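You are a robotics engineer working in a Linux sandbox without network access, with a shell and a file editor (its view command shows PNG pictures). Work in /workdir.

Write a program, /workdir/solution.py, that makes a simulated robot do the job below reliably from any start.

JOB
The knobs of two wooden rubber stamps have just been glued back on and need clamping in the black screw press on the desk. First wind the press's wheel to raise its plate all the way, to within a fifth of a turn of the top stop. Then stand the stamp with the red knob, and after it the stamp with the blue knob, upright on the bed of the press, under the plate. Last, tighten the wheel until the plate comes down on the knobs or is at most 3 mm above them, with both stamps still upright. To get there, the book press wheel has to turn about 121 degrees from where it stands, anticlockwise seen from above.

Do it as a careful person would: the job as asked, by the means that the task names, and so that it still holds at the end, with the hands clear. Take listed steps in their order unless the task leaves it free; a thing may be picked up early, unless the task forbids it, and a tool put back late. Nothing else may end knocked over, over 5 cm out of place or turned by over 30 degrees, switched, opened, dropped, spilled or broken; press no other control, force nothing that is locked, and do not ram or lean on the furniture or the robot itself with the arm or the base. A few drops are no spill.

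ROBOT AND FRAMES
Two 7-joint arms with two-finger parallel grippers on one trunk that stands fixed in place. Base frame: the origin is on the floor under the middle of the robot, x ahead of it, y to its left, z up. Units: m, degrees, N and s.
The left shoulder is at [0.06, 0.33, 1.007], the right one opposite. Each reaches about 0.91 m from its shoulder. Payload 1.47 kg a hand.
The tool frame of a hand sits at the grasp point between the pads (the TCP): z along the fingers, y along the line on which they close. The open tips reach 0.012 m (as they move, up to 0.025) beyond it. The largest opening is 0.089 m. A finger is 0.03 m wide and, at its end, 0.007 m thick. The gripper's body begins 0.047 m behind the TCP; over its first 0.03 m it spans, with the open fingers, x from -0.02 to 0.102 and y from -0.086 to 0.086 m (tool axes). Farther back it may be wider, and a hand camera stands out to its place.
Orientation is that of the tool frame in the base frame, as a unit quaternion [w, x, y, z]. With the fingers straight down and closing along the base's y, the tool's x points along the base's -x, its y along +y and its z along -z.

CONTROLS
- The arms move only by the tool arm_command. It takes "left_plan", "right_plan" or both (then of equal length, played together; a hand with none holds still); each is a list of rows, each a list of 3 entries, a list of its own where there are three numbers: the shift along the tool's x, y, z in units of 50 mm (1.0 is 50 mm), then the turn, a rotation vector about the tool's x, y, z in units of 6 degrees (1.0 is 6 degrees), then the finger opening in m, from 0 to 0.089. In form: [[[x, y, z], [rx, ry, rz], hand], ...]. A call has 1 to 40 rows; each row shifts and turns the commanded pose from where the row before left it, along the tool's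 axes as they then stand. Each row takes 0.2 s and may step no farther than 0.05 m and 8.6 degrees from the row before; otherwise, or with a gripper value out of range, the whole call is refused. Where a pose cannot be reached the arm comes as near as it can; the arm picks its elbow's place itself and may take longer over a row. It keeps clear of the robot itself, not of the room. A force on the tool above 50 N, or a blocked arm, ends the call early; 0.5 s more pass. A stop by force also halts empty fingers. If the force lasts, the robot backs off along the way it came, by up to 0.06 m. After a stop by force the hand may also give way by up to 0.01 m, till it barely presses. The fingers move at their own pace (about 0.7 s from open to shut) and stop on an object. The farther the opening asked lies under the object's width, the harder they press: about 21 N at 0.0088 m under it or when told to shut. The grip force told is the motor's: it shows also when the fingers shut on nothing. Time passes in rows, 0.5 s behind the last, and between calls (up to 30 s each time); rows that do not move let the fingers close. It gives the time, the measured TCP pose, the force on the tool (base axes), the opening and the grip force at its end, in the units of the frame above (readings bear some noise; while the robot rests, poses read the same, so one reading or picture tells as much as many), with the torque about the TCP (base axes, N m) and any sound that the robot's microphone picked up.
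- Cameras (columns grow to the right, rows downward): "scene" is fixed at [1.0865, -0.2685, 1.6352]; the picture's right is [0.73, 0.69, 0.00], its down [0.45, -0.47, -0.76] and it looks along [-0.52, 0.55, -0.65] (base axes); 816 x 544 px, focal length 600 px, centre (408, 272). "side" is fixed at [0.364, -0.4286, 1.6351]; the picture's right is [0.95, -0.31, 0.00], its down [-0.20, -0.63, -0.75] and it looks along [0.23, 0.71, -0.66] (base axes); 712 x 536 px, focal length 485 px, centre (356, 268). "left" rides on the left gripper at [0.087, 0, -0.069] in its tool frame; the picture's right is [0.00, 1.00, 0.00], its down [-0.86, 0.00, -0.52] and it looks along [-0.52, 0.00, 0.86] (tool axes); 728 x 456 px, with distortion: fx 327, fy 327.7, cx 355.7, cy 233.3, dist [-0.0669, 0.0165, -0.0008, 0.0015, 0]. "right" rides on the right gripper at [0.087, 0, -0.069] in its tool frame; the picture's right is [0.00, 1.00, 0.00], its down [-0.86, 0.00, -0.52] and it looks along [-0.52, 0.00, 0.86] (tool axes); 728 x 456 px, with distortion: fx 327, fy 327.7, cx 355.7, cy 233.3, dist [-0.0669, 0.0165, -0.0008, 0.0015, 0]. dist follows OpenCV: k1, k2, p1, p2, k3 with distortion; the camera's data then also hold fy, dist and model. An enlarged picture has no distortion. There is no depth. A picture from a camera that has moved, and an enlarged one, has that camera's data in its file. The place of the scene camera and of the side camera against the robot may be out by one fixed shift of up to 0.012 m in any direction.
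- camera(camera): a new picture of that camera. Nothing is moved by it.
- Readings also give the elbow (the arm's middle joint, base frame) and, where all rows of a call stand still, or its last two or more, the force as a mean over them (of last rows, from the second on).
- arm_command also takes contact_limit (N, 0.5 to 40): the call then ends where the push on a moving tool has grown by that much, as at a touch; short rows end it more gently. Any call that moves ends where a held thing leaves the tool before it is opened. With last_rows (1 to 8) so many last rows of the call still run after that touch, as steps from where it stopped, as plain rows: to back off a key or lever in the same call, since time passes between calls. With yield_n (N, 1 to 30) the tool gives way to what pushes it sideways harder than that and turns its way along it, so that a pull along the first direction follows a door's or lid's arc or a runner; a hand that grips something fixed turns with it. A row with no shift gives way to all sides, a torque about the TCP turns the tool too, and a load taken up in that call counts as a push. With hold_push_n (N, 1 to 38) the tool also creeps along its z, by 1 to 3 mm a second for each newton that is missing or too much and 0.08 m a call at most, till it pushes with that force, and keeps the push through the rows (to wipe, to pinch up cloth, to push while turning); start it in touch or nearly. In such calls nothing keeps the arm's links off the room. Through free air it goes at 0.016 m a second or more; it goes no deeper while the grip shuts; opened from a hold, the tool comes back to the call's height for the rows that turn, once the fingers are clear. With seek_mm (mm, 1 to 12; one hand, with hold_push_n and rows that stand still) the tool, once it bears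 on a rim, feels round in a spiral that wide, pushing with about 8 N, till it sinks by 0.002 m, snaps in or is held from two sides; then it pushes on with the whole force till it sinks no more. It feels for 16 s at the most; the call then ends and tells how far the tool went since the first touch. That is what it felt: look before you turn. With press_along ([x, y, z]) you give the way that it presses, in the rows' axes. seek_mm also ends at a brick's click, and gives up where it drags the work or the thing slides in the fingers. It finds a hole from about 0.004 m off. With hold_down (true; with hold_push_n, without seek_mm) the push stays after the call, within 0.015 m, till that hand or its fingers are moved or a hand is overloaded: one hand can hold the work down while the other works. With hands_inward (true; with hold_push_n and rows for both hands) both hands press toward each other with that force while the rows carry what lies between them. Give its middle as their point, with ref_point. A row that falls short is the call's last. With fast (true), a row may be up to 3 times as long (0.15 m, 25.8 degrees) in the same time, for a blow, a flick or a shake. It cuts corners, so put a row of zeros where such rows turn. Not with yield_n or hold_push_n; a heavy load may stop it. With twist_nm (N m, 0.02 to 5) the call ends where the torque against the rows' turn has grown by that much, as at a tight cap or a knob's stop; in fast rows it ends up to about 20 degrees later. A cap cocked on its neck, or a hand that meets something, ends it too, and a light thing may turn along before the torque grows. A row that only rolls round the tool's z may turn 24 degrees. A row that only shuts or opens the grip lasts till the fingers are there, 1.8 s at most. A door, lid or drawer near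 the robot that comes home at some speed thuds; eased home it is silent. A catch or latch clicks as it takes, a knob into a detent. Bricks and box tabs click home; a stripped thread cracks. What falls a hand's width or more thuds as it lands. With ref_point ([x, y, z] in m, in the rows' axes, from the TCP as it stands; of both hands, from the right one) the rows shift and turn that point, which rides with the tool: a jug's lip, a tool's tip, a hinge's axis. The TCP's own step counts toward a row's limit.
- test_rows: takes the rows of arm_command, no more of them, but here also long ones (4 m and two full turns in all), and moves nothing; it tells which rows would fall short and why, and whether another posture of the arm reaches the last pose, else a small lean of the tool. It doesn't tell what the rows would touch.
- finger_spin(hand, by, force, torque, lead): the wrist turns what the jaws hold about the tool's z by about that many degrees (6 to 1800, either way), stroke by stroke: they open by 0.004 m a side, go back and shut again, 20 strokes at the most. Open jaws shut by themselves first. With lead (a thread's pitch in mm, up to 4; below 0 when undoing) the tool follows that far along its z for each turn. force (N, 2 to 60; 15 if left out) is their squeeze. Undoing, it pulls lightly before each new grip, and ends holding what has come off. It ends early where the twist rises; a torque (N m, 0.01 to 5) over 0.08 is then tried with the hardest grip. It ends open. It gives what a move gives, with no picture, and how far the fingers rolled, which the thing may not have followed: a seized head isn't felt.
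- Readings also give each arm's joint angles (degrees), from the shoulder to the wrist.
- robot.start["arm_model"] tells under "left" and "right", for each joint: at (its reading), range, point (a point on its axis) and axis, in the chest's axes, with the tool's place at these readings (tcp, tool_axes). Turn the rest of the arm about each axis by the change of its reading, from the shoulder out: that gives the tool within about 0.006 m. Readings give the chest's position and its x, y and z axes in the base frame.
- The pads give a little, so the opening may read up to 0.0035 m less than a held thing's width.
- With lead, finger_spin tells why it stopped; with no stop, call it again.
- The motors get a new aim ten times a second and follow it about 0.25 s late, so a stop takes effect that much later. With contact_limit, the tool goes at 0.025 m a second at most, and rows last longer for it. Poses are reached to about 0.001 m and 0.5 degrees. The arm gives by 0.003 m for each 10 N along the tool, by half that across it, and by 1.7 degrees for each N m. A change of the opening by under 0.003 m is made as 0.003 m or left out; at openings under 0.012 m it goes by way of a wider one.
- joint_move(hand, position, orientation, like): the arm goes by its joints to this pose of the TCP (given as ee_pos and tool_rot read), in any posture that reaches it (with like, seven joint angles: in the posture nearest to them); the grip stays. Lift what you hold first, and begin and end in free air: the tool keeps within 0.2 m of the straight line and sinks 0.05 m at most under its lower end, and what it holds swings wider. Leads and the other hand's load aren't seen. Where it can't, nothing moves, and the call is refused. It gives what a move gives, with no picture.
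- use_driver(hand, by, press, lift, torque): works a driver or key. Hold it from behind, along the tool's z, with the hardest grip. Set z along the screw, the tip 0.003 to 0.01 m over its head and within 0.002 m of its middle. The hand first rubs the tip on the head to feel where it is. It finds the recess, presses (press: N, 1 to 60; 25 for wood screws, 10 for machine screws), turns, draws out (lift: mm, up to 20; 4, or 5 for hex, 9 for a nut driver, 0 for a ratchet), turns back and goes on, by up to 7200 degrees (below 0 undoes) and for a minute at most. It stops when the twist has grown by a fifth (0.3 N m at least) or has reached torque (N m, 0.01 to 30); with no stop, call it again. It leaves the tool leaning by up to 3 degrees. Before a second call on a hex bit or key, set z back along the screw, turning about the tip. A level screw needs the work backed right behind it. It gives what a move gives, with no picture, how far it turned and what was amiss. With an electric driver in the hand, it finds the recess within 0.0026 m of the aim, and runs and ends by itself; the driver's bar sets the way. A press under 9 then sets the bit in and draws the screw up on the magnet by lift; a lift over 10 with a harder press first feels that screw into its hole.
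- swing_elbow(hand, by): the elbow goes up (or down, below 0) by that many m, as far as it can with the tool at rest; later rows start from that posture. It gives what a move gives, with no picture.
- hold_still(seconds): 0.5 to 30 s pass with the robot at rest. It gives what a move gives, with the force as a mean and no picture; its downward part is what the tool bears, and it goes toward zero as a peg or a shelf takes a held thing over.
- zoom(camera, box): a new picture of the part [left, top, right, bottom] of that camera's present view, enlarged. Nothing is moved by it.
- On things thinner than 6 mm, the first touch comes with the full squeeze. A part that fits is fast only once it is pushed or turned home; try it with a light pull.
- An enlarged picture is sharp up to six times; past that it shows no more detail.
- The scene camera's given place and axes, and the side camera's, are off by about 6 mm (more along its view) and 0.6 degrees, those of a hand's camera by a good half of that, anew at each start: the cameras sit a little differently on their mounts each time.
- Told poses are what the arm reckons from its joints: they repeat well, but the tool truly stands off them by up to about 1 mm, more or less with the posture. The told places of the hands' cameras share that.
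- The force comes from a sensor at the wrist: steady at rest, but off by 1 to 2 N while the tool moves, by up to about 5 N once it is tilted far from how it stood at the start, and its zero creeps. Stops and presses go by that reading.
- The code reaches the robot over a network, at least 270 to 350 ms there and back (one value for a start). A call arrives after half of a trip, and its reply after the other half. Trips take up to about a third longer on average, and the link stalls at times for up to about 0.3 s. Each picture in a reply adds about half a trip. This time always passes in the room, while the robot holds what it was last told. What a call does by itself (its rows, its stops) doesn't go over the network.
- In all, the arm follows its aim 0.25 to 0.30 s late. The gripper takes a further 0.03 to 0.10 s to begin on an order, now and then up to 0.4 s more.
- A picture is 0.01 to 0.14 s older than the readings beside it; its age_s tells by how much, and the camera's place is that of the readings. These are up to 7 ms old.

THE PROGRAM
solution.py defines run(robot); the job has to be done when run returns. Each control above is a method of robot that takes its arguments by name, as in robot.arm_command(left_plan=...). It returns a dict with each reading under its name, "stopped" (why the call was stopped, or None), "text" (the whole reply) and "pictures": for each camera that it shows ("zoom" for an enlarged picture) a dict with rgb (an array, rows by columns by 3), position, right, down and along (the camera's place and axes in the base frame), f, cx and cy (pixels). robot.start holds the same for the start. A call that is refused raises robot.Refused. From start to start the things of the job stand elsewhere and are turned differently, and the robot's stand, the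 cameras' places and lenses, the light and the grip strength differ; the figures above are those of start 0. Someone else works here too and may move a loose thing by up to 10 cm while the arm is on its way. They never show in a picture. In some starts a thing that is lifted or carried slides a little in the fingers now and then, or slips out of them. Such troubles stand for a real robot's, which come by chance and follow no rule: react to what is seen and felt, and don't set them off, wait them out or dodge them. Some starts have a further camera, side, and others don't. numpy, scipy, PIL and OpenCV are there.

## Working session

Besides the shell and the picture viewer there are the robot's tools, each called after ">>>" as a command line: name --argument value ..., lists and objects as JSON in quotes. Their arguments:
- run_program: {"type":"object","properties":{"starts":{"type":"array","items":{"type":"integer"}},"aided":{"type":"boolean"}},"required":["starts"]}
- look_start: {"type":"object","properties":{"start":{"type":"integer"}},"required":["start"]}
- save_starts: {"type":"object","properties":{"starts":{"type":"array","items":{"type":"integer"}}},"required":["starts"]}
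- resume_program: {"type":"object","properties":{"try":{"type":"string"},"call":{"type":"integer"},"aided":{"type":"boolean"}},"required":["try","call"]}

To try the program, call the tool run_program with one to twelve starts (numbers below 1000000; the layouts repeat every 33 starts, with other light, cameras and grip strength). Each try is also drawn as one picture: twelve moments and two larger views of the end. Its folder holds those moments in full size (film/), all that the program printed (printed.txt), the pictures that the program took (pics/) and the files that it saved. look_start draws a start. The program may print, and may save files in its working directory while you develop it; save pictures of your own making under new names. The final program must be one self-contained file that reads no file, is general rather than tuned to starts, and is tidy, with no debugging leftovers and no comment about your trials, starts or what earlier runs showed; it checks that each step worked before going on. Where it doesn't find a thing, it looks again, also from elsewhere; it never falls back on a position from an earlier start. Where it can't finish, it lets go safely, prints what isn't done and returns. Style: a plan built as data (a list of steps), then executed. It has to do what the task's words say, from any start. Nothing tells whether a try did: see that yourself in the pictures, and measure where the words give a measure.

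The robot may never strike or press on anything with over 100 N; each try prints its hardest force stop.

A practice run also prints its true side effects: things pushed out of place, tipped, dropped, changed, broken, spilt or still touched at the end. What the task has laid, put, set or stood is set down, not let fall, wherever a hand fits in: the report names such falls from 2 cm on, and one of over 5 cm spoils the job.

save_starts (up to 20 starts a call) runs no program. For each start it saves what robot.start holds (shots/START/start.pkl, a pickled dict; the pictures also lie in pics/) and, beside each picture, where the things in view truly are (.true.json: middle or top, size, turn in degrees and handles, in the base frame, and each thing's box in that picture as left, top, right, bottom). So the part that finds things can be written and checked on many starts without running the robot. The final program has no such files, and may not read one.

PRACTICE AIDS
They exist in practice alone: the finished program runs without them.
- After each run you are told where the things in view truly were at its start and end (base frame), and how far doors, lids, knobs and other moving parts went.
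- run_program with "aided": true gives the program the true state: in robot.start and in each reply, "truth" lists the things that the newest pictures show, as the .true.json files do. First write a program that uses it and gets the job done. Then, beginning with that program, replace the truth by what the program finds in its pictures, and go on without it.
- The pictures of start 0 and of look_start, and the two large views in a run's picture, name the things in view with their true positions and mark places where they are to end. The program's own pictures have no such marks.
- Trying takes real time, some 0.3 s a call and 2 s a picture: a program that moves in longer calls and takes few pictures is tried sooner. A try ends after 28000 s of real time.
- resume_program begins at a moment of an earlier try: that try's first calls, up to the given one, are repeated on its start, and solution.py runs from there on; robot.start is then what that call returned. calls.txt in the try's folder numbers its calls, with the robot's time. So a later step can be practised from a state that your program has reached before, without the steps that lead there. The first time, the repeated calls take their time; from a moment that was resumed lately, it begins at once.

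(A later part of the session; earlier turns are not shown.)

```bash
cd /workdir && cat parts/e_job.py
```

```text
# ---------------------------------------------------------------- the job

class Job:
    """What is known of the desk, and the steps that PLAN names."""

    def __init__(self, robot):
        self.robot = robot
        self.hands = [Hand(robot, "left"), Hand(robot, "right")]    # later the one nearer the press first
        self.rng = np.random.default_rng(0)
        self.press = None
        self.stamps = {"red": None, "blue": None}
        self.unseen = set(self.stamps)      # those whose place is only a guess
        self.push_limit = 14.0

    # Getting about.

    def room(self, hand, but=None, more=()):
        """What hand has to keep clear of; but names the crank or a stamp that it is to touch."""
        solids = self.press.solids(crank=but != "crank") + list(more)
        for colour, stamp in self.stamps.items():
            if colour != but and stamp is not None:
                solids += stamp.solids(self.press)
        return Room(self.press, solids, hand.arm, self.hands[hand is self.hands[0]])

    def best_way(self, hand, room, ways, path_of, count):
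        """The best of some random ways and postures, as (way, first posture); None if none will do."""
        for batch in (count, 3 * count):
            way, dislike = ways(batch)
            first = path_of(way)[0]
            q = hand.arm.postures(first[0].mean(0), batch, self.rng)
            q[::5] = hand.joints
            q, miss = hand.arm.solve(q, first, 30)
            fine = np.flatnonzero((miss < 0.001) & (hand.arm.slack(q) > 8) & (hand.arm.elbow_up(q) > 0) & (dislike < np.inf))
            if len(fine):
                cost = room.rate(q[fine], path_of(pick(way, fine))) + dislike[fine]
                cost += np.linalg.norm(q[fine] - hand.joints, axis=1) / 120
                if np.isfinite(cost.min()):
                    best = fine[np.argmin(cost)]
                    return pick(way, [best]), q[best]
        return None

    def can_follow(self, hand, room, path):
        """Whether the arm can go on along path from the posture that it has now."""
        here = hand.aim[0][None], hand.aim[1][None], hand.opening, None
        return np.isfinite(room.rate(hand.joints[None], [here, *path], strict=False)[0])

    def travel(self, hand, goal):
        """Bring the empty hand to the posture goal, well above anything that may stand on the desk."""
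        room = self.room(hand, more=[DESK_AIR])
        for _ in range(5):
            route = room.route(hand.joints, goal, hand.opening, self.rng)
            if route is not None and (all(hand.swing(q) for q in route) or hand.is_at(goal)):
                return
        raise Trouble("no free way was found for the arm")

    def park(self, hand):
        """Fold the arm high and near its shoulder, a little outward."""
        goal = np.array([15 * np.sign(hand.arm.shoulder[1]), -30, 0, 75, 0, 105, np.clip(hand.joints[6], -150, 150)])
        if np.abs(goal - hand.joints).max() > 5:
            self.travel(hand, goal)

    def withdraw(self, hand):
        """Draw a low hand out from under the plate, if it is there, look at what it leaves, and raise it."""
        if self.press.local(hand.aim[0])[2] < PLATE_UNDER:
            p, r = hand.aim
            p = p + self.press.way_out(p + 0.02 * r[:, 2], r)
            hand.move([(p, r)], step=0.02)
            if hand.opening != SHUT:
                self.note_stamps(hand.picture())
            hand.move([(p + 0.08 * UP - 0.03 * r[:, 2], r)], step=0.02)
            hand.grip(max(hand.opening, AJAR))

    def let_go(self):
        """Set down what a hand holds, open it and take it off the press."""
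        self.unseen = set(self.stamps)
        for hand in self.hands if self.press else []:
            try:
                height = self.press.local(hand.pose[0])[2]
                if height < WHEEL_Z:
                    self.set_down(hand)
                    self.withdraw(hand)
                elif height < CRANK_TOP + 0.02:
                    hand.grip(AJAR)
                    hand.move([over_crank(hand.aim)])
            except (Trouble, self.robot.Refused) as why:
                print(f"The {hand.side} hand could not be taken away: {why}.")

    # Looking.

    def view(self, target, distance, elevation):
        """A picture of target (press frame) by the first hand; None if that can't get there."""
        hand, press = self.hands[0], self.press
        self.park(self.hands[1])
        found = self.best_way(hand, self.room(hand, more=[DESK_AIR]),
                              lambda n: ways_to_look(press, self.rng, n, press.world(target), distance, elevation),
                              lambda way: [(way["tcp"], way["tool"], WIDE, None)], 300)
        if found is None:
            return None
        self.travel(hand, found[1])
        hand.grip(WIDE)
        return hand.picture()

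    def note_stamps(self, picture):
        """Note the stamps that a picture shows; gives their colours."""
        found = {colour: find_stamp(self.press, picture, colour) for colour in self.stamps}
        found = {colour: stamp for colour, stamp in found.items() if stamp is not None}
        self.stamps.update(found)
        self.unseen -= set(found)
        return set(found)

    def search(self, colour):
        """Look for a stamp where it was last, then under the plate and all over the desk."""
        views = list(SEARCH_VIEWS)
        if self.stamps[colour] is not None and not self.press.under_plate(self.stamps[colour]):
            views.insert(0, (self.press.local(self.stamps[colour].foot), 0.27, 65))
        for view in views:
            picture = self.view(*view)
            if picture is not None and colour in self.note_stamps(picture):
                return
        raise Hopeless(f"the {colour} stamp is not to be seen")

    def overviews(self):
        """Sets of pictures of the room: those of the start, then new ones from raised hands."""
        pictures = self.robot.start["pictures"]
        near = [Picture(pictures[hand.side], hand) for hand in self.hands]
        yield near, [Picture(data) for name, data in pictures.items() if name in ("scene", "side")]
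        for outward in (10, 45):
            for hand in self.hands:
                hand.swing(np.array([outward * np.sign(hand.arm.shoulder[1]), -30, 0, 75, 0, 55, 0]))
            yield [hand.picture() for hand in self.hands], [Picture(self.robot.camera(camera="scene")["pictures"]["scene"])]

    def find_press(self):
        for near, fixed in self.overviews():
            guesses = [fit_press(press, near + fixed, 0.015) for press in search_press(near + fixed)]
            press, match = max(guesses, key=lambda guess: guess[1])
            if match > 0.2:
                self.press = fit_press(press, near, 0.004)[0]
                self.hands.sort(key=lambda hand: np.linalg.norm(hand.arm.shoulder - press.origin))
                for picture in fixed + near:
                    self.note_stamps(picture)
                return
        raise Hopeless("the press is not to be seen")

    def measure_press(self):
        """Fit the press to two close pictures, and find the crank in them."""
        pictures = [self.view(target, distance, elevation) for target, distance, elevation in PRESS_VIEWS]
        pictures = [picture for picture in pictures if picture is not None]
        if not pictures:
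            raise Trouble("the press is out of reach")
        self.press, match = fit_press(fit_press(self.press, pictures, 0.008)[0], pictures, 0.003)
        angle, clearness = find_crank(self.press, pictures, np.arange(0.0, 360, 1))
        if match < 0.02 or clearness < 0.3:
            raise Trouble("the press and its crank don't show where they should")
        self.press.turn_to(angle)
        for picture in pictures:
            self.note_stamps(picture)

    def feel_desk(self):
        """Touch the desk lightly for its true height; what the camera was out by is kept as its shift."""
        hand, press = self.hands[0], self.press
        sighted = hand.pose[1]
        for _ in range(4):
            found = self.best_way(hand, self.room(hand), partial(ways_to_touch, press, self.rng),
                                  lambda way: [(way["tcp"] - z * UP, way["tool"], WIDE, None) for z in (0, 0.095)], 400)
            if found is None:
                break
            self.travel(hand, found[1])
            self.note_stamps(hand.picture())
            over, tool = hand.aim
            if not self.can_follow(hand, self.room(hand), [(over[None] - 0.095 * UP, tool[None], WIDE, None)]):
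                continue
            touched = (hand.shift(-0.092 * UP, contact_limit=4)
                       and not hand.shift(-0.036 * UP, step=0.002, contact_limit=3))
            level = hand.pose[0][2] - np.abs(hand.pose[1][2]) @ [TIP_HALF_WIDTH, 0, TIP_AHEAD]
            hand.move([(over, tool)])
            if touched:
                error = (level - press.origin[2]) * UP
                press.origin += error
                hand.camera_shift += sighted.T @ error
                return
        raise Trouble("the desk could not be felt")

    # The wheel.

    def sight_crank(self, hand, within):
        """Correct the crank's angle from a close picture."""
        angle, clearness = find_crank(self.press, [hand.picture()], self.press.crank + np.arange(-within, within, 0.25))
        if clearness < 0.3:
            raise Trouble("the crank doesn't show where it should")
        self.press.turn_to(angle)

    def take_crank(self, turn):
        """Bring the open fingers round the crank, in a posture that is good for as much of turn as can be."""
        hand, press = self.hands[0], self.press
        self.park(self.hands[1])
        stroke = np.sign(turn) * STROKE
        for reach in (turn, turn / 2, stroke):
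            found = self.best_way(hand, self.room(hand, "crank"), lambda n: ways_to_wind(self.rng, n),
                                  lambda way: winding_path(press, hand.arm.shoulder, reach, way), 400)
            if found is not None:
                break
        else:
            raise Trouble("the crank is out of reach")
        way, posture = found
        self.travel(hand, posture)
        hand.grip(WIDE)
        self.sight_crank(hand, 15)
        first = stroke_poses(press, hand.arm.shoulder, press.crank, stroke, pick(way, 0))[0]
        hand.move([over_crank(first)], AJAR)
        hand.move([first], contact_limit=8)
        return way

    def stroke(self, turn, way, gently):
        """Grip the crank, turn it and let it go; False if something stopped it."""
        hand, press = self.hands[0], self.press
        start, way = press.crank, pick(way, 0)
        hand.move(stroke_poses(press, hand.arm.shoulder, start, turn, way)[:1])
        unloaded = hand.force
        hand.grip(SHUT)
        if not CRANK_WIDTH[0] < hand.width < CRANK_WIDTH[1]:
            raise Trouble("the crank is not between the fingers")
        # A pull towards or away from the screw tells how far off the wheel's middle was taken to be.
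        outward = heading(press.yaw + start)
        press.origin += GIVE * ((hand.force - unloaded) @ outward) * outward
        went = hand.follow(stroke_poses(press, hand.arm.shoulder, start, turn, way),
                           step=0.002 if gently else 0.03, contact_limit=self.push_limit)
        if went:
            push = abs((hand.force - unloaded) @ heading(press.yaw + start + turn + 90))
            self.push_limit = min(1.2 * max(push, 4.0) + 7, HARDEST_PUSH)
        press.turn_to(bearing(press.local(hand.pose[0] + CRANK_AHEAD * hand.pose[1][:, 2])))
        hand.grip(AJAR)
        self.sight_crank(hand, 6)
        return went

    def wind(self, drop, overrun):
        """Turn the wheel until it stops, which it should when the plate is drop below the top stop."""
        hand, press = self.hands[0], self.press
        sense, way, stalls = np.sign(press.drop - drop), None, 0

        def to_go():
            return sense * (press.drop - drop) / PITCH * 360

        for _ in range(60):
            near_end, before = to_go() < 22, to_go()
            turn = sense * (STROKE if near_end else min(STROKE, before - 12))
            if way is not None:
                path = winding_path(press, hand.arm.shoulder, turn, way)[1:]
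                if not self.can_follow(hand, self.room(hand, "crank"), path):
                    hand.move([over_crank(hand.aim)])
                    way = None
            if way is None:
                way = self.take_crank(sense * (max(before, 0) + STROKE))
            went = self.stroke(turn, way, near_end)
            stalls = 0 if went else 1 + stalls * (before - to_go() < 4)
            if stalls and to_go() < 10 or stalls > 1 and to_go() < 40:
                hand.move([over_crank(hand.aim)])
                return
            if to_go() < -overrun:
                raise Trouble("the wheel meets no stop")
            if stalls > 1 and self.push_limit == HARDEST_PUSH:
                raise Trouble("the wheel stands fast too early")
            if stalls and to_go() >= 40:
                self.push_limit = min(self.push_limit + 5, HARDEST_PUSH)
        raise Trouble("the wheel doesn't get on")

    def raise_plate(self):
        if self.press.drop != 0:
            self.wind(0.0, overrun=1440)
            self.press.drop = 0.0

    def tighten(self):
        self.wind(PLATE_UNDER - BED_TOP - STAMP_HEIGHT, overrun=45)

    # The stamps.

    def plan_carry(self, colour):
        """Hand, way and first posture: into the press if a low way leads there, else to a better place before it."""
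        press, stamp, rng = self.press, self.stamps[colour], self.rng
        other = self.stamps["blue" if colour == "red" else "red"]
        for hand, idle in (self.hands, self.hands[::-1]):
            self.park(idle)
            low, higher, high = (partial(ways_into_press, press, rng, stamp, other, heights)
                                 for heights in ([0.01], [0.036], [0.06, 0.1]))
            desk = partial(ways_onto_desk, press, rng, stamp, other, hand.arm.shoulder)
            before_press = abs(press.local(stamp.foot)[1]) < PLATE[1]
            for ways in [low, higher, *([high, desk] if before_press else [desk, high])] if stamp.upright else [desk]:
                found = self.best_way(hand, self.room(hand, colour), ways,
                                      lambda way: list(carrying_path(press, stamp, way).values()), 1500)
                if found is not None:
                    return hand, *found
        raise Trouble(f"the {colour} stamp is out of reach")

    def still_there(self, hand, colour):
        """Look at a stamp again from close by; False if it isn't about where it was taken to be."""
        before = self.stamps[colour]
        self.unseen.add(colour)
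        if colour not in self.note_stamps(hand.picture()):
            return False
        stamp = self.stamps[colour]
        return np.linalg.norm(stamp.at(BULB_Z) - before.at(BULB_Z)) < 0.02 and stamp.axis @ before.axis > 0.94

    def take_stamp(self, hand, colour, way):
        """Close the fingers on the knob; gives the poses of the whole path, or None if it has to be planned anew."""
        hand.grip(WIDE)
        for index, name in ((1, "near"), (2, "grip")):
            there = self.still_there(hand, colour)
            path = carrying_path(self.press, self.stamps[colour], way)
            poses = {key: (p[0], r[0]) for key, (p, r, _, _) in path.items()}
            if not (there and self.can_follow(hand, self.room(hand, colour), list(path.values())[index:])
                    and hand.follow([poses[name]], AJAR, contact_limit=6)):
                return None
        self.unseen.add(colour)
        hand.grip(SHUT)
        if KNOB_WIDTH[0] < hand.width < KNOB_WIDTH[1]:
            return poses
        hand.grip(AJAR)
        return None

    def carry(self, hand, colour, poses):
        """Bring the held stamp over its spot; it stays before the press if it has slid in the fingers."""
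        gripped = knob_level(hand, colour)
        if (hand.follow([poses["lift"], poses["free"]], step=0.012)
                and hand.follow([poses["via"], poses["there"], poses["door"]], step=0.02, turn=4)):
            if abs(knob_level(hand, colour) - gripped) < 0.004:
                if not hand.follow([poses["inside"]], contact_limit=5) and hand.holds():
                    far_in = np.linalg.norm(hand.pose[0] - poses["inside"][0]) < 0.02
                    hand.follow([poses["door"]] if not far_in else [between(hand.aim, poses["door"], 0.002, 9)[0]])

    def set_down(self, hand):
        """Lower a held stamp until it touches, and let it go; gives where it should stand."""
        foot = hand.pose[0] + KNOB_AHEAD * hand.pose[1][:, 2] - KNOB_GRIP_Z * UP
        ground = self.press.origin[2] + BED_TOP * self.press.on_bed(foot)
        if hand.holds():
            height = foot[2] - ground
            if height < 0.008 or hand.shift((0.005 - height) * UP, step=0.004, contact_limit=6):
                hand.shift(-0.016 * UP, step=0.002, contact_limit=3)
            hand.grip(AJAR)
        return Stamp([*foot[:2], ground])

    def stand_stamp(self, colour):
        for _ in range(12):
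            if colour in self.unseen:
                self.search(colour)
            if self.press.under_plate(self.stamps[colour]):
                return
            hand, way, posture = self.plan_carry(colour)
            self.travel(hand, posture)
            poses = self.take_stamp(hand, colour, way)
            if poses is not None:
                self.carry(hand, colour, poses)
                self.stamps[colour] = self.set_down(hand)
            self.withdraw(hand)
        raise Hopeless(f"the {colour} stamp doesn't get there")

    def check_stamps(self):
        self.unseen = set(self.stamps)
        for colour in self.stamps:
            if colour in self.unseen:
                self.search(colour)
            if not self.press.under_plate(self.stamps[colour]):
                raise Trouble(f"the {colour} stamp doesn't stand under the plate")

    def park_both(self):
        for hand in self.hands:
            self.park(hand)


# What is done, by which step with which arguments, and the step to go back to if it fails.
PLAN = [
    ("find the press", Job.find_press, (), 0),
    ("measure the press and its crank", Job.measure_press, (), 1),
    ("feel the height of the desk", Job.feel_desk, (), 1),
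    ("wind the plate up to its top stop", Job.raise_plate, (), 1),
    ("stand the red stamp under the plate", Job.stand_stamp, ("red",), 4),
    ("stand the blue stamp under the plate", Job.stand_stamp, ("blue",), 5),
    ("see that both stand there", Job.check_stamps, (), 4),
    ("bring the plate down on the knobs", Job.tighten, (), 1),
    ("see that both still stand there", Job.check_stamps, (), 3),
    ("take the hands away", Job.park_both, (), 9),
]
SETBACKS = 5


def run(robot):
    job, index, setbacks = Job(robot), 0, 0
    while index < len(PLAN):
        words, step, arguments, back_to = PLAN[index]
        try:
            step(job, *arguments)
            index += 1
        except (Trouble, robot.Refused) as why:
            print(f"Could not {words}: {why}.")
            job.let_go()
            setbacks += 1
            if isinstance(why, Hopeless) or setbacks > SETBACKS:
                print("Not done: " + "; ".join(step[0] for step in PLAN[index:]) + ".")
                return
            index = back_to
    print("Done: both stamps stand under the plate, which is down on their knobs.")
```

```bash
cd /workdir && cat parts/z_aided.py; ls runs
```

```text
# ======================================================== DEV LOGGING ONLY
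np.set_printoptions(precision=4,suppress=True,linewidth=200)
NAMES={'red':'sold stamp','blue':'paid stamp'}
LAST={'truth':[],'press':None}
def thing(name):
    for t in LAST['truth']:
        if t['name']==name: return t
def true_press():
    t=thing('book press wheel')
    if t is None: return None
    o=np.array(t['pivot'])-[0,0,.291]; a=bearing(np.array(t['handles'][0])-o)
    return Press(o,round(float(wrap(a-(270-t['now'])))/5)*5,t['now']/360*PITCH,270-t['now'])
class Spy:
    def __init__(s,r): s.r=r; s.start=r.start; s.Refused=r.Refused; LAST['truth']=r.start.get('truth',[]); s.n=0
    def __getattr__(s,k):
        def call(**a):
            s.n+=1
            try: r=getattr(s.r,k)(**a)
            except s.Refused as e: print('#%d REFUSED'%s.n,k,np.round(a.get('like',0)),str(e)[:100]); raise
            if k=='camera':
                LAST['truth']=r.get('truth',[]); print('#%d picture'%s.n,a['camera'])
                if a['camera'] in('left','right'):
                    import json; J=LAST['job']; H=[h for h in J.hands if h.side==a['camera']][0]; P=J.press; D=r['pictures'][a['camera']]
                    json.dump({'truth':LAST['truth'],'ee':H.pose[0].tolist(),'R':H.pose[1].tolist(),'w':H.width,'shift':H.camera_shift.tolist(),'cam':{k:np.array(v).tolist() for k,v in D.items() if k!='rgb'},'press':P and [*P.origin.tolist(),P.yaw,float(P.drop),P.crank and float(P.crank)]},open('t%03d.json'%s.n,'w'))
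            else:
                h=a.get('hand') or ('left' if 'left_plan' in a else 'right'); q=np.array(r[h+'_joint angles'])
                d='' if k!='joint_move' else ' dq %.0f'%np.abs(q-a['like']).max()+(' MISS %s'%np.round(a['like']) if np.abs(q-a['like']).max()>8 else '')
                print('#%d %.0f'%(s.n,r['time_s']),k[:5],h[0],np.array(r[h+'_ee_pos']),'F',np.array(r[h+'_force']),'w',r[h+'_grip_width'],q.round().astype(int),d,(r['stopped'] or '')[:110], 'SOUND '+r['text'][r['text'].find('sound'):][:80] if 'sound' in r['text'] else '')
            return r
        return call
def wrapf(name,after):
    f=globals()[name]
    def g(*a,**k):
        r=f(*a,**k); after(r,*a); return r
    globals()[name]=g
def e_press(r,*a):
    t=true_press(); p=r[0]; print('  PRESS',p.origin,'%.1f'%p.yaw,'match %.3f'%r[1],'' if t is None else ('err',(1000*(p.origin-t.origin)).round(1),round(p.yaw-t.yaw,1)))
def e_crank(r,press,*a):
    t=true_press(); print('  CRANK %.1f (was %s) clear %.2f'%(r[0],press.crank and round(press.crank,1),r[1]),'' if t is None else ('err %.1f'%wrap(r[0]+press.yaw-t.crank-t.yaw),'now %.1f'%(270-t.crank),(1000*(press.origin-t.origin)).round(1)))
def e_stamp(r,press,pic,c):
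    t=thing(NAMES[c]); print('  STAMP',c,None if r is None else (press.local(r.foot).round(3),r.axis.round(2)),'' if t is None else ('true',t['centre'],t['tilt'],'' if r is None else 'err %s'%(1000*(r.at(.04)-t['centre'])).round(1)))
def e_held(r,hand,c):
    t=thing(NAMES[c]); print('  HELD %.4f'%r,'' if t is None else (t['tilt'],(1000*(np.array(t['centre'])-hand.pose[0])@hand.pose[1]).round(1)))
wrapf('fit_press',e_press); wrapf('find_crank',e_crank); wrapf('find_stamp',e_stamp); wrapf('knob_level',e_held)
_rt=Room.route
def rt(self,*a):
    import time; t=time.process_time(); r=_rt(self,*a); print('  ROUTE %.1fs'%(time.process_time()-t),None if r is None else len(r)); return r
Room.route=rt
def fd(self):
    Job.feel_desk(self); print('  DESK',self.press.origin,self.hands[0].camera_shift,'dip %.1f'%np.degrees(np.arcsin(-self.hands[0].pose[1][2,2])))
PLAN[2]=(PLAN[2][0],fd,*PLAN[2][2:])
_bw=Job.best_way
def bw(self,hand,room,ways,*a):
    import time; t=time.process_time(); r=_bw(self,hand,room,ways,*a)
    print('  WAY',getattr(getattr(ways,'func',None),'__name__',''),'%.1fs'%(time.process_time()-t),r and ({k:np.round(v[0],3).tolist() for k,v in r[0].items() if k!='tool'},r[1].round())); return r
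Job.best_way=bw
_init=Job.__init__
def init(self,r): _init(self,r); LAST['job']=self
Job.__init__=init
_run=run
def run(robot):
    import sys,io,contextlib
    out=io.StringIO()
    try:
        with contextlib.redirect_stdout(out): _run(Spy(robot))
    finally:
        open('log.txt','w').write(out.getvalue())
        print('\n'.join(l[:200] for l in out.getvalue().splitlines() if l[:1] not in'# '))
003_start30
004_start0
005_start0
006_start0
007_start0
008_start0
009_start0
009_start1
010_start0
010_start1
011_start0
011_start20
012_start0
012_start20
013_start18
013_start2
013_start20
013_start23
013_start3
013_start30
013_start4
013_start5
```

>>> run_program --starts '[18,30,20,0]' --aided true

```text
start 18: the program ran to its end; ended at 596 s after 309 calls; force stops 0; side effects: none; picture: runs/014_start18/film.png
truly, at the start (base frame, m): book press wheel middle [0.786, 0.315, 1.046], turned to 140.5 degrees (shut 0.0, open 1425.0); sold stamp middle [0.576, -0.039, 0.8], turned 122.0 degrees; paid stamp middle [0.636, -0.017, 0.8], turned 89.0 degrees
truly, at the end (base frame, m): book press wheel middle [0.796, 0.308, 1.046], turned to 293.4 degrees (shut 0.0, open 1425.0); sold stamp middle [0.713, 0.354, 0.825], turned 146.0 degrees; book press bed top [0.79, 0.31, 0.786], turned -90.0 degrees; paid stamp middle [0.712, 0.242, 0.825], turned 138.0 degrees
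truly, parts that move: book press wheel turns from 0 (shut) to 1425 (open) degrees: 140.5 at the start, 0 to 293.9 on the way, 293.4 at the end; book press platen slides from 0 (shut) to 99 (open) mm: 9.8 at the start, 0 to 20.4 on the way, 20.4 at the end; top low filing cabinet drawer slides from 0 (shut) to 465 (open) mm: 0 at the start, 0 to 0 on the way, 0 at the end; typewriter q key slides from 0 (shut) to 5 (open) mm: -0 at the start, -0 to -0 on the way, -0 at the end; typewriter a key slides from 0 (shut) to 5 (open) mm: -0 at the start, -0 to -0 on the way, -0 at the end; typewriter w key slides from 0 (shut) to 5 (open) mm: -0 at the start, -0 to -0 on the way, -0 at the end; typewriter z key slides from 0 (shut) to 5 (open) mm: -0 at the start, -0 to -0 on the way, -0 at the end; typewriter s key slides from 0 (shut) to 5 (open) mm: -0 at the start, -0 to -0 on the way, -0 at the end
Could not see that both still stand there: it found no way there; nothing moved.
Done: both stamps stand under the plate, which is down on their knobs.

start 30: the program ran to its end; ended at 302 s after 153 calls; force stops 0; side effects: none; picture: runs/014_start30/film.png
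truly, at the start (base frame, m): book press wheel middle [0.814, -0.298, 1.046], turned to 140.5 degrees (shut 0.0, open 1425.0); sold stamp middle [0.403, -0.494, 0.8], turned 107.0 degrees; paid stamp middle [0.556, -0.273, 0.8], turned -60.0 degrees
truly, at the end (base frame, m): book press wheel middle [0.816, -0.31, 1.046], turned to 293.4 degrees (shut 0.0, open 1425.0); sold stamp middle [0.781, -0.227, 0.825], turned 156.0 degrees; paid stamp middle [0.717, -0.3, 0.825], turned -50.0 degrees
truly, parts that move: book press wheel turns from 0 (shut) to 1425 (open) degrees: 140.5 at the start, 0.1 to 293.4 on the way, 293.4 at the end; book press platen slides from 0 (shut) to 99 (open) mm: 9.8 at the start, 0 to 20.4 on the way, 20.4 at the end; top low filing cabinet drawer slides from 0 (shut) to 465 (open) mm: 0 at the start, 0 to 0 on the way, 0 at the end; typewriter q key slides from 0 (shut) to 5 (open) mm: -0 at the start, -0 to -0 on the way, -0 at the end; typewriter a key slides from 0 (shut) to 5 (open) mm: -0 at the start, -0 to -0 on the way, -0 at the end; typewriter z key slides from 0 (shut) to 5 (open) mm: -0 at the start, -0 to -0 on the way, -0 at the end; typewriter w key slides from 0 (shut) to 5 (open) mm: -0 at the start, -0 to -0 on the way, -0 at the end; typewriter s key slides from 0 (shut) to 5 (open) mm: -0 at the start, -0 to -0 on the way, -0 at the end
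Done: both stamps stand under the plate, which is down on their knobs.

start 20: the program ran to its end; ended at 421 s after 222 calls; force stops 0; side effects: none; picture: runs/014_start20/film.png
truly, at the start (base frame, m): book press wheel middle [0.368, 0.814, 1.046], turned to 140.5 degrees (shut 0.0, open 1425.0); sold stamp middle [0.409, 0.496, 0.8], turned 162.0 degrees; paid stamp middle [0.311, 0.543, 0.8], turned -158.0 degrees
truly, at the end (base frame, m): book press wheel middle [0.381, 0.816, 1.046], turned to 293.0 degrees (shut 0.0, open 1425.0); sold stamp middle [0.269, 0.817, 0.825], turned 131.0 degrees; book press bed top [0.375, 0.813, 0.786], turned -45.0 degrees; paid stamp middle [0.343, 0.726, 0.825], turned 179.0 degrees
truly, parts that move: book press wheel turns from 0 (shut) to 1425 (open) degrees: 140.5 at the start, 0.2 to 293 on the way, 293 at the end; book press platen slides from 0 (shut) to 99 (open) mm: 9.8 at the start, 0 to 20.3 on the way, 20.3 at the end; top low filing cabinet drawer slides from 0 (shut) to 465 (open) mm: 0 at the start, 0 to 0 on the way, 0 at the end; typewriter a key slides from 0 (shut) to 5 (open) mm: -0 at the start, -0 to -0 on the way, -0 at the end; typewriter q key slides from 0 (shut) to 5 (open) mm: -0 at the start, -0 to -0 on the way, -0 at the end; typewriter z key slides from 0 (shut) to 5 (open) mm: -0 at the start, -0 to -0 on the way, -0 at the end; typewriter s key slides from 0 (shut) to 5 (open) mm: -0 at the start, -0 to -0 on the way, -0 at the end; typewriter x key slides from 0 (shut) to 5 (open) mm: -0 at the start, -0 to -0 on the way, -0 at the end
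Done: both stamps stand under the plate, which is down on their knobs.

start 0: the program ran to its end; ended at 576 s after 306 calls; force stops 0; side effects: none; picture: runs/014_start0/film.png
truly, at the start (base frame, m): book press wheel middle [0.786, 0.365, 1.046], turned to 140.5 degrees (shut 0.0, open 1425.0); sold stamp middle [0.59, -0.075, 0.8], turned 127.0 degrees; paid stamp middle [0.63, 0.17, 0.8], turned -64.0 degrees
truly, at the end (base frame, m): book press wheel middle [0.796, 0.357, 1.046], turned to 293.4 degrees (shut 0.0, open 1425.0); sold stamp middle [0.707, 0.393, 0.825], turned 168.0 degrees; book press bed top [0.79, 0.36, 0.786], turned -90.0 degrees; paid stamp middle [0.704, 0.287, 0.825], turned -85.0 degrees
truly, parts that move: book press wheel turns from 0 (shut) to 1425 (open) degrees: 140.5 at the start, -0 to 293.8 on the way, 293.4 at the end; book press platen slides from 0 (shut) to 99 (open) mm: 9.8 at the start, 0 to 20.4 on the way, 20.4 at the end; top low filing cabinet drawer slides from 0 (shut) to 465 (open) mm: 0 at the start, 0 to 0 on the way, 0 at the end; typewriter q key slides from 0 (shut) to 5 (open) mm: -0 at the start, -0 to -0 on the way, -0 at the end; typewriter a key slides from 0 (shut) to 5 (open) mm: -0 at the start, -0 to -0 on the way, -0 at the end; typewriter z key slides from 0 (shut) to 5 (open) mm: -0 at the start, -0 to -0 on the way, -0 at the end; typewriter w key slides from 0 (shut) to 5 (open) mm: -0 at the start, -0 to -0 on the way, -0 at the end; typewriter s key slides from 0 (shut) to 5 (open) mm: -0 at the start, -0 to -0 on the way, -0 at the end
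Could not see that both still stand there: it found no way there; nothing moved.
Done: both stamps stand under the plate, which is down on their knobs.
```

```bash
cd /workdir && for r in runs/014_*; do echo == $r; grep -E "DESK|REFUSED|MISS|Could|HELD|PRESS" $r/log.txt | cut -c1-200; done
```

```text
== runs/014_start0
  PRESS [0.8175 0.3267 0.7645] -62.5 match 0.257 ('err', array([ 27.5, -33.3,   4.5]), -62.5)
  PRESS [0.8369 0.2939 0.759 ] -92.0 match 0.274 ('err', array([ 46.9, -66.1,  -1. ]), -92.0)
  PRESS [0.8012 0.3554 0.7444] -0.5 match 0.429 ('err', array([ 11.2,  -4.6, -15.6]), -0.5)
  PRESS [0.7924 0.3542 0.7499] -0.9 match 0.117 ('err', array([  2.4,  -5.8, -10.1]), -0.9)
  PRESS [0.7905 0.362  0.7603] -1.2 match 0.290 ('err', array([0.5, 2. , 0.3]), -1.2)
  PRESS [0.7903 0.3616 0.7606] -1.1 match 0.123 ('err', array([0.3, 1.6, 0.6]), -1.1)
  DESK [0.7903 0.3616 0.7617] [ 0.0008  0.     -0.0007] dip 70.5
  HELD 0.0903 (2, array([-14.2,   0. ,  13.3]))
  HELD 0.0913 (1, array([-13.1,   0.3,  13.1]))
  HELD 0.0889 (2, array([-14. ,   0.8,  11.1]))
  HELD 0.0889 (2, array([-13.9,   1. ,  11.5]))
#168 REFUSED joint_move [ 65. -69. -87. 152. 102.  49. 138.] it found no way there; nothing moved
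Could not see that both still stand there: it found no way there; nothing moved.
#230 436 joint l [0.5542 0.5044 1.1578] F [0.1 0.5 0.5] w 0.056 [ 65 -67 -65 149  21 -38 -94]  dq 36 MISS [ 57. -50. -73. 150.  -8. -37. -58.]  
== runs/014_start18
  PRESS [0.796  0.3035 0.7581] 0.6 match 0.451 ('err', array([ 6. , -6.5, -1.9]), 0.6)
  PRESS [0.7953 0.3048 0.7577] -0.2 match 0.462 ('err', array([ 5.3, -5.2, -2.3]), -0.2)
  PRESS [0.7967 0.3051 0.7585] 37.6 match 0.276 ('err', array([ 6.7, -4.9, -1.5]), 37.6)
  PRESS [0.7928 0.3092 0.7591] 0.1 match 0.127 ('err', array([ 2.8, -0.8, -0.9]), 0.1)
  PRESS [0.7855 0.3064 0.7533] -1.0 match 0.296 ('err', array([-4.5, -3.6, -6.7]), -1.0)
  PRESS [0.786  0.3062 0.7533] -0.7 match 0.129 ('err', array([-4. , -3.8, -6.7]), -0.7)
  DESK [0.786  0.3062 0.7611] [ 0.0054  0.     -0.0057] dip 73.5
  HELD 0.0898 (3, array([-10.8,  -1.6,  17.9]))
  HELD 0.0903 (3, array([-10.8,  -1.6,  18.6]))
  HELD 0.0889 (3, array([-11.3,  -2. ,  16. ]))
  HELD 0.0898 (3, array([-11.5,  -1.5,  16.8]))
#161 REFUSED joint_move [  -1.    1.  -41.  150.  134.   98. -102.] it found no way there; nothing moved
Could not see that both still stand there: it found no way there; nothing moved.
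== runs/014_start20
  PRESS [0.3765 0.8243 0.7493] 43.7 match 0.521 ('err', array([  1.5,  11.3, -10.7]), -1.3)
  PRESS [0.376  0.8246 0.7485] 43.7 match 0.515 ('err', array([  1. ,  11.6, -11.5]), -1.3)
  PRESS [0.3759 0.8248 0.7473] 44.2 match 0.497 ('err', array([  0.9,  11.8, -12.7]), -0.8)
  PRESS [0.3711 0.812  0.7611] 44.6 match 0.150 ('err', array([-3.9, -1. ,  1.1]), -0.4)
  PRESS [0.372  0.8136 0.7608] 45.0 match 0.262 ('err', array([-3. ,  0.6,  0.8]), -0.0)
  PRESS [0.3726 0.8138 0.7606] 45.1 match 0.118 ('err', array([-2.4,  0.8,  0.6]), 0.1)
  DESK [0.3726 0.8138 0.7621] [ 0.0011 -0.     -0.001 ] dip 70.4
  HELD 0.0781 (1, array([-5.5,  0.5, 21.3]))
  HELD 0.0796 (1, array([-5. ,  0.5, 21. ]))
  HELD 0.0952 (1, array([-13.9,   0.9,  15.7]))
  HELD 0.0957 (1, array([-13.2,  -0.1,  15.9]))
  HELD 0.0679 (1, array([-6.6,  0.7, 20.3]))
  HELD 0.0674 (1, array([-6.5,  0.9, 21.4]))
  HELD 0.0952 (1, array([-13.3,   0.7,  16.4]))
  HELD 0.0962 (1, array([-13.3,   1. ,  16.8]))
#147 277 joint l [-0.0129  0.8348  0.9673] F [ 0.1 -0.1  0.3] w 0.0559 [-20 -74 -91 152   0 -12   3]  dq 22 MISS [-20. -73. -96. 151. -22. -11.  21.]  
== runs/014_start30
  PRESS [ 0.8141 -0.2996  0.757 ] -44.9 match 0.450 ('err', array([ 1.1,  4.4, -3. ]), 0.1)
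  PRESS [ 0.8144 -0.2995  0.7566] -45.0 match 0.478 ('err', array([ 1.4,  4.5, -3.4]), -0.0)
  PRESS [ 0.8145 -0.2983  0.7584] 0.0 match 0.284 ('err', array([ 1.5,  5.7, -1.6]), 45.0)
  PRESS [ 0.8116 -0.3011  0.7598] -45.3 match 0.132 ('err', array([-1.4,  2.9, -0.2]), -0.3)
  PRESS [ 0.8128 -0.3056  0.762 ] -44.9 match 0.323 ('err', array([-0.2, -1.6,  2. ]), 0.1)
  PRESS [ 0.8128 -0.3056  0.762 ] -44.9 match 0.137 ('err', array([-0.2, -1.6,  2. ]), 0.1)
  DESK [ 0.8128 -0.3056  0.7616] [-0.0003  0.      0.0003] dip 73.6
#46 96 joint r [ 0.7149 -0.3125  1.2365] F [-0.9 -1.6 -0.2] w 0.0559 [ 77   0 -78 105 -64   9  78]  dq 15 MISS [ 91.   1. -93. 105. -63.   8.  77.]  
  HELD 0.0928 (0, array([-13. ,  -0.2,  14.9]))
  HELD 0.0933 (0, array([-13.1,   0.5,  14.6]))
  HELD 0.0903 (0, array([-13.8,  -0.5,  12.6]))
  HELD 0.0918 (1, array([-13.4,  -0.4,  12.4]))
#91 180 joint r [ 0.6801 -0.3217  1.2284] F [ 0.4 -0.8 -1.1] w 0.0888 [ 33   0 -39  94  32  47 -31]  dq 25 MISS [ 57.   1. -63.  93.  33.  48. -31.]  
```

```bash
cd /workdir && grep -B14 -A8 "REFUSED" runs/014_start0/log.txt | cut -c1-220; echo; grep -B14 -A8 "REFUSED" runs/014_start18/log.txt | cut -c1-220; grep -h -B3 REFUSED runs/01[0-3]*/log.txt | cut -c1-200
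```

```text
  CRANK 2.3 (was 1.8) clear 0.90 ('err 0.5', 'now 269.3', array([0.1, 0. , 1.7]))
#158 298 arm_c l [0.898  0.3622 1.1055] F [-0.2  0.1  0.3] w 0.056 [ 159  -60 -115   46  -98   57   59]   
#159 300 arm_c l [0.8984 0.3612 1.1058] F [ 3.6 -1.   2. ] w 0.023 [ 160  -61 -115   46  -98   58   59]   
#160 308 arm_c l [0.8882 0.316  1.1056] F [1.2 2.7 0.9] w 0.023 [ 145  -64 -102   60  -87   41   31]  stopped in row 34 (left hand): the force on the tool changed by as much as was asked; the commanded pose now l 
#161 309 arm_c l [0.8872 0.3153 1.1059] F [-0.1  0.1  0.5] w 0.056 [ 145  -64 -102   60  -87   41   31]   
#162 picture left
  CRANK -21.5 (was -22.7) clear 0.89 ('err 0.8', 'now 293.4', array([0.6, 0. , 1.7]))
#163 311 arm_c l [0.8623 0.3172 1.1711] F [0.1 0.5 0.2] w 0.056 [142 -58 -97  61 -82  46  29]   
  WAY  0.0s ({'tcp': [0.521, 0.416, 0.889]}, array([  68.,  -63., -110.,  149.,  115.,   42.,  158.]))
  ROUTE 0.3s 3
#164 313 joint l [0.7832 0.2989 1.2092] F [0.2 0.1 0.7] w 0.056 [125 -50 -91  77 -47  42  53]  dq 1  
#165 315 joint l [0.7056 0.2745 1.2279] F [0.3 0.1 0.6] w 0.056 [107 -42 -84  92 -11  39  77]  dq 3  
#166 316 joint l [0.6503 0.2599 1.2078] F [-0.1 -0.1  0.5] w 0.056 [ 90 -35 -77 107  24  36 102]  dq 3  
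#167 318 joint l [0.5747 0.2952 1.1097] F [0.6 0.5 0.5] w 0.056 [ 77 -50 -82 129  64  44 119]  dq 2  
#168 REFUSED joint_move [ 65. -69. -87. 152. 102.  49. 138.] it found no way there; nothing moved
Could not see that both still stand there: it found no way there; nothing moved.
#169 320 arm_c l [0.5604 0.3211 1.1575] F [0.3 0.  0.2] w 0.056 [ 69 -48 -76 128  62  49 128]   
  WAY  0.4s ({'dip': 37.463, 'aside': 8.967}, array([ 28.,  51., -64.,  52.,  71.,  50., -33.]))
  ROUTE 0.0s 1
#170 322 joint l [0.6239 0.4219 1.2406] F [-0.2  0.2  0.1] w 0.056 [ 58 -22 -73 108  65  50  87]  dq 1  
#171 324 joint l [0.6807 0.4346 1.3158] F [0.  0.4 0.5] w 0.056 [ 45   1 -66  90  65  49  48]  dq 4  
#172 326 joint l [0.7689 0.3811 1.3055] F [0.1 0.  0.2] w 0.056 [ 36  24 -63  72  65  48   7]  dq 4  
#173 328 joint l [0.8668 0.3214 1.1737] F [-0.1  0.1  0.5] w 0.056 [ 27  49 -60  52  66  49 -32]  dq 4  

#150 295 arm_c l [0.894  0.3034 1.1034] F [-4.5  3.1 -0.5] w 0.0232 [ -21   59   66   58 -117   59   78]   
#151 302 arm_c l [0.8827 0.265  1.1035] F [-0.1  3.8 -0.7] w 0.0232 [ -35   62   75   68 -112   34   59]  stopped in row 34 (left hand): the force on the tool changed by as much as was asked; the commanded pose now l 
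#152 304 arm_c l [0.8822 0.2635 1.104 ] F [-1.3  0.9 -0.8] w 0.056 [ -35   62   75   68 -112   34   59]   
#153 picture left
  CRANK -23.5 (was -21.8) clear 0.96 ('err -0.9', 'now 293.4', array([-4.2, -3.7,  1.1]))
#154 306 arm_c l [0.8542 0.2648 1.1639] F [-1.4  1.  -0.6] w 0.056 [ -40   56   80   73 -105   37   56]   
  WAY  0.0s ({'tcp': [0.525, 0.373, 0.886]}, array([  34.,   28.,  -55.,  159.,  147.,  102., -159.]))
  ROUTE 0.6s 3
#155 308 joint l [0.7977 0.2788 1.1907] F [-1.1  1.2 -0.5] w 0.056 [-44  35  69  80 -66  38  35]  dq 3  
#156 310 joint l [0.7362 0.2947 1.2081] F [-1.   0.9 -0.8] w 0.056 [-48  17  62  87 -31  41  15]  dq 3  
#157 312 joint l [0.6781 0.3017 1.2366] F [-1.2  0.5 -0.2] w 0.056 [-53  -1  55  92   2  45  -3]  dq 3  
#158 314 joint l [0.6307 0.2924 1.2878] F [-1.2  0.6 -0.5] w 0.056 [-57 -19  47  99  36  47 -22]  dq 4  
#159 315 joint l [0.5923 0.3321 1.1693] F [-0.8  0.3 -1.4] w 0.056 [-39 -12  19 116  69  64 -49]  dq 1  
#160 317 joint l [0.5725 0.3785 1.1262] F [-1.1  0.  -2.6] w 0.056 [-21  -5 -10 133 102  81 -75]  dq 1  
#161 REFUSED joint_move [  -1.    1.  -41.  150.  134.   98. -102.] it found no way there; nothing moved
Could not see that both still stand there: it found no way there; nothing moved.
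#162 319 arm_c l [0.551  0.3988 1.1735] F [-1.3 -0.2 -2.3] w 0.056 [-23 -11 -12 131  97  82 -68]   
  WAY  0.5s ({'dip': 32.815, 'aside': -7.128}, array([ 28.,  51., -67.,  53.,  92.,  60., -57.]))
  ROUTE 0.0s 1
#163 321 joint l [0.7169 0.4927 1.1567] F [-1.7  0.2 -1.2] w 0.056 [  0  20 -37  92  94  70 -63]  dq 3  
#164 323 joint l [0.8618 0.2733 1.1706] F [-0.7  0.6 -0.5] w 0.056 [ 27  50 -62  53  88  58 -57]  dq 5  
#165 324 arm_c l [0.8617 0.2734 1.1711] F [-1.2  0.5 -0.9] w 0.0887 [ 27  50 -62  53  88  58 -57]   
#166 picture left
```

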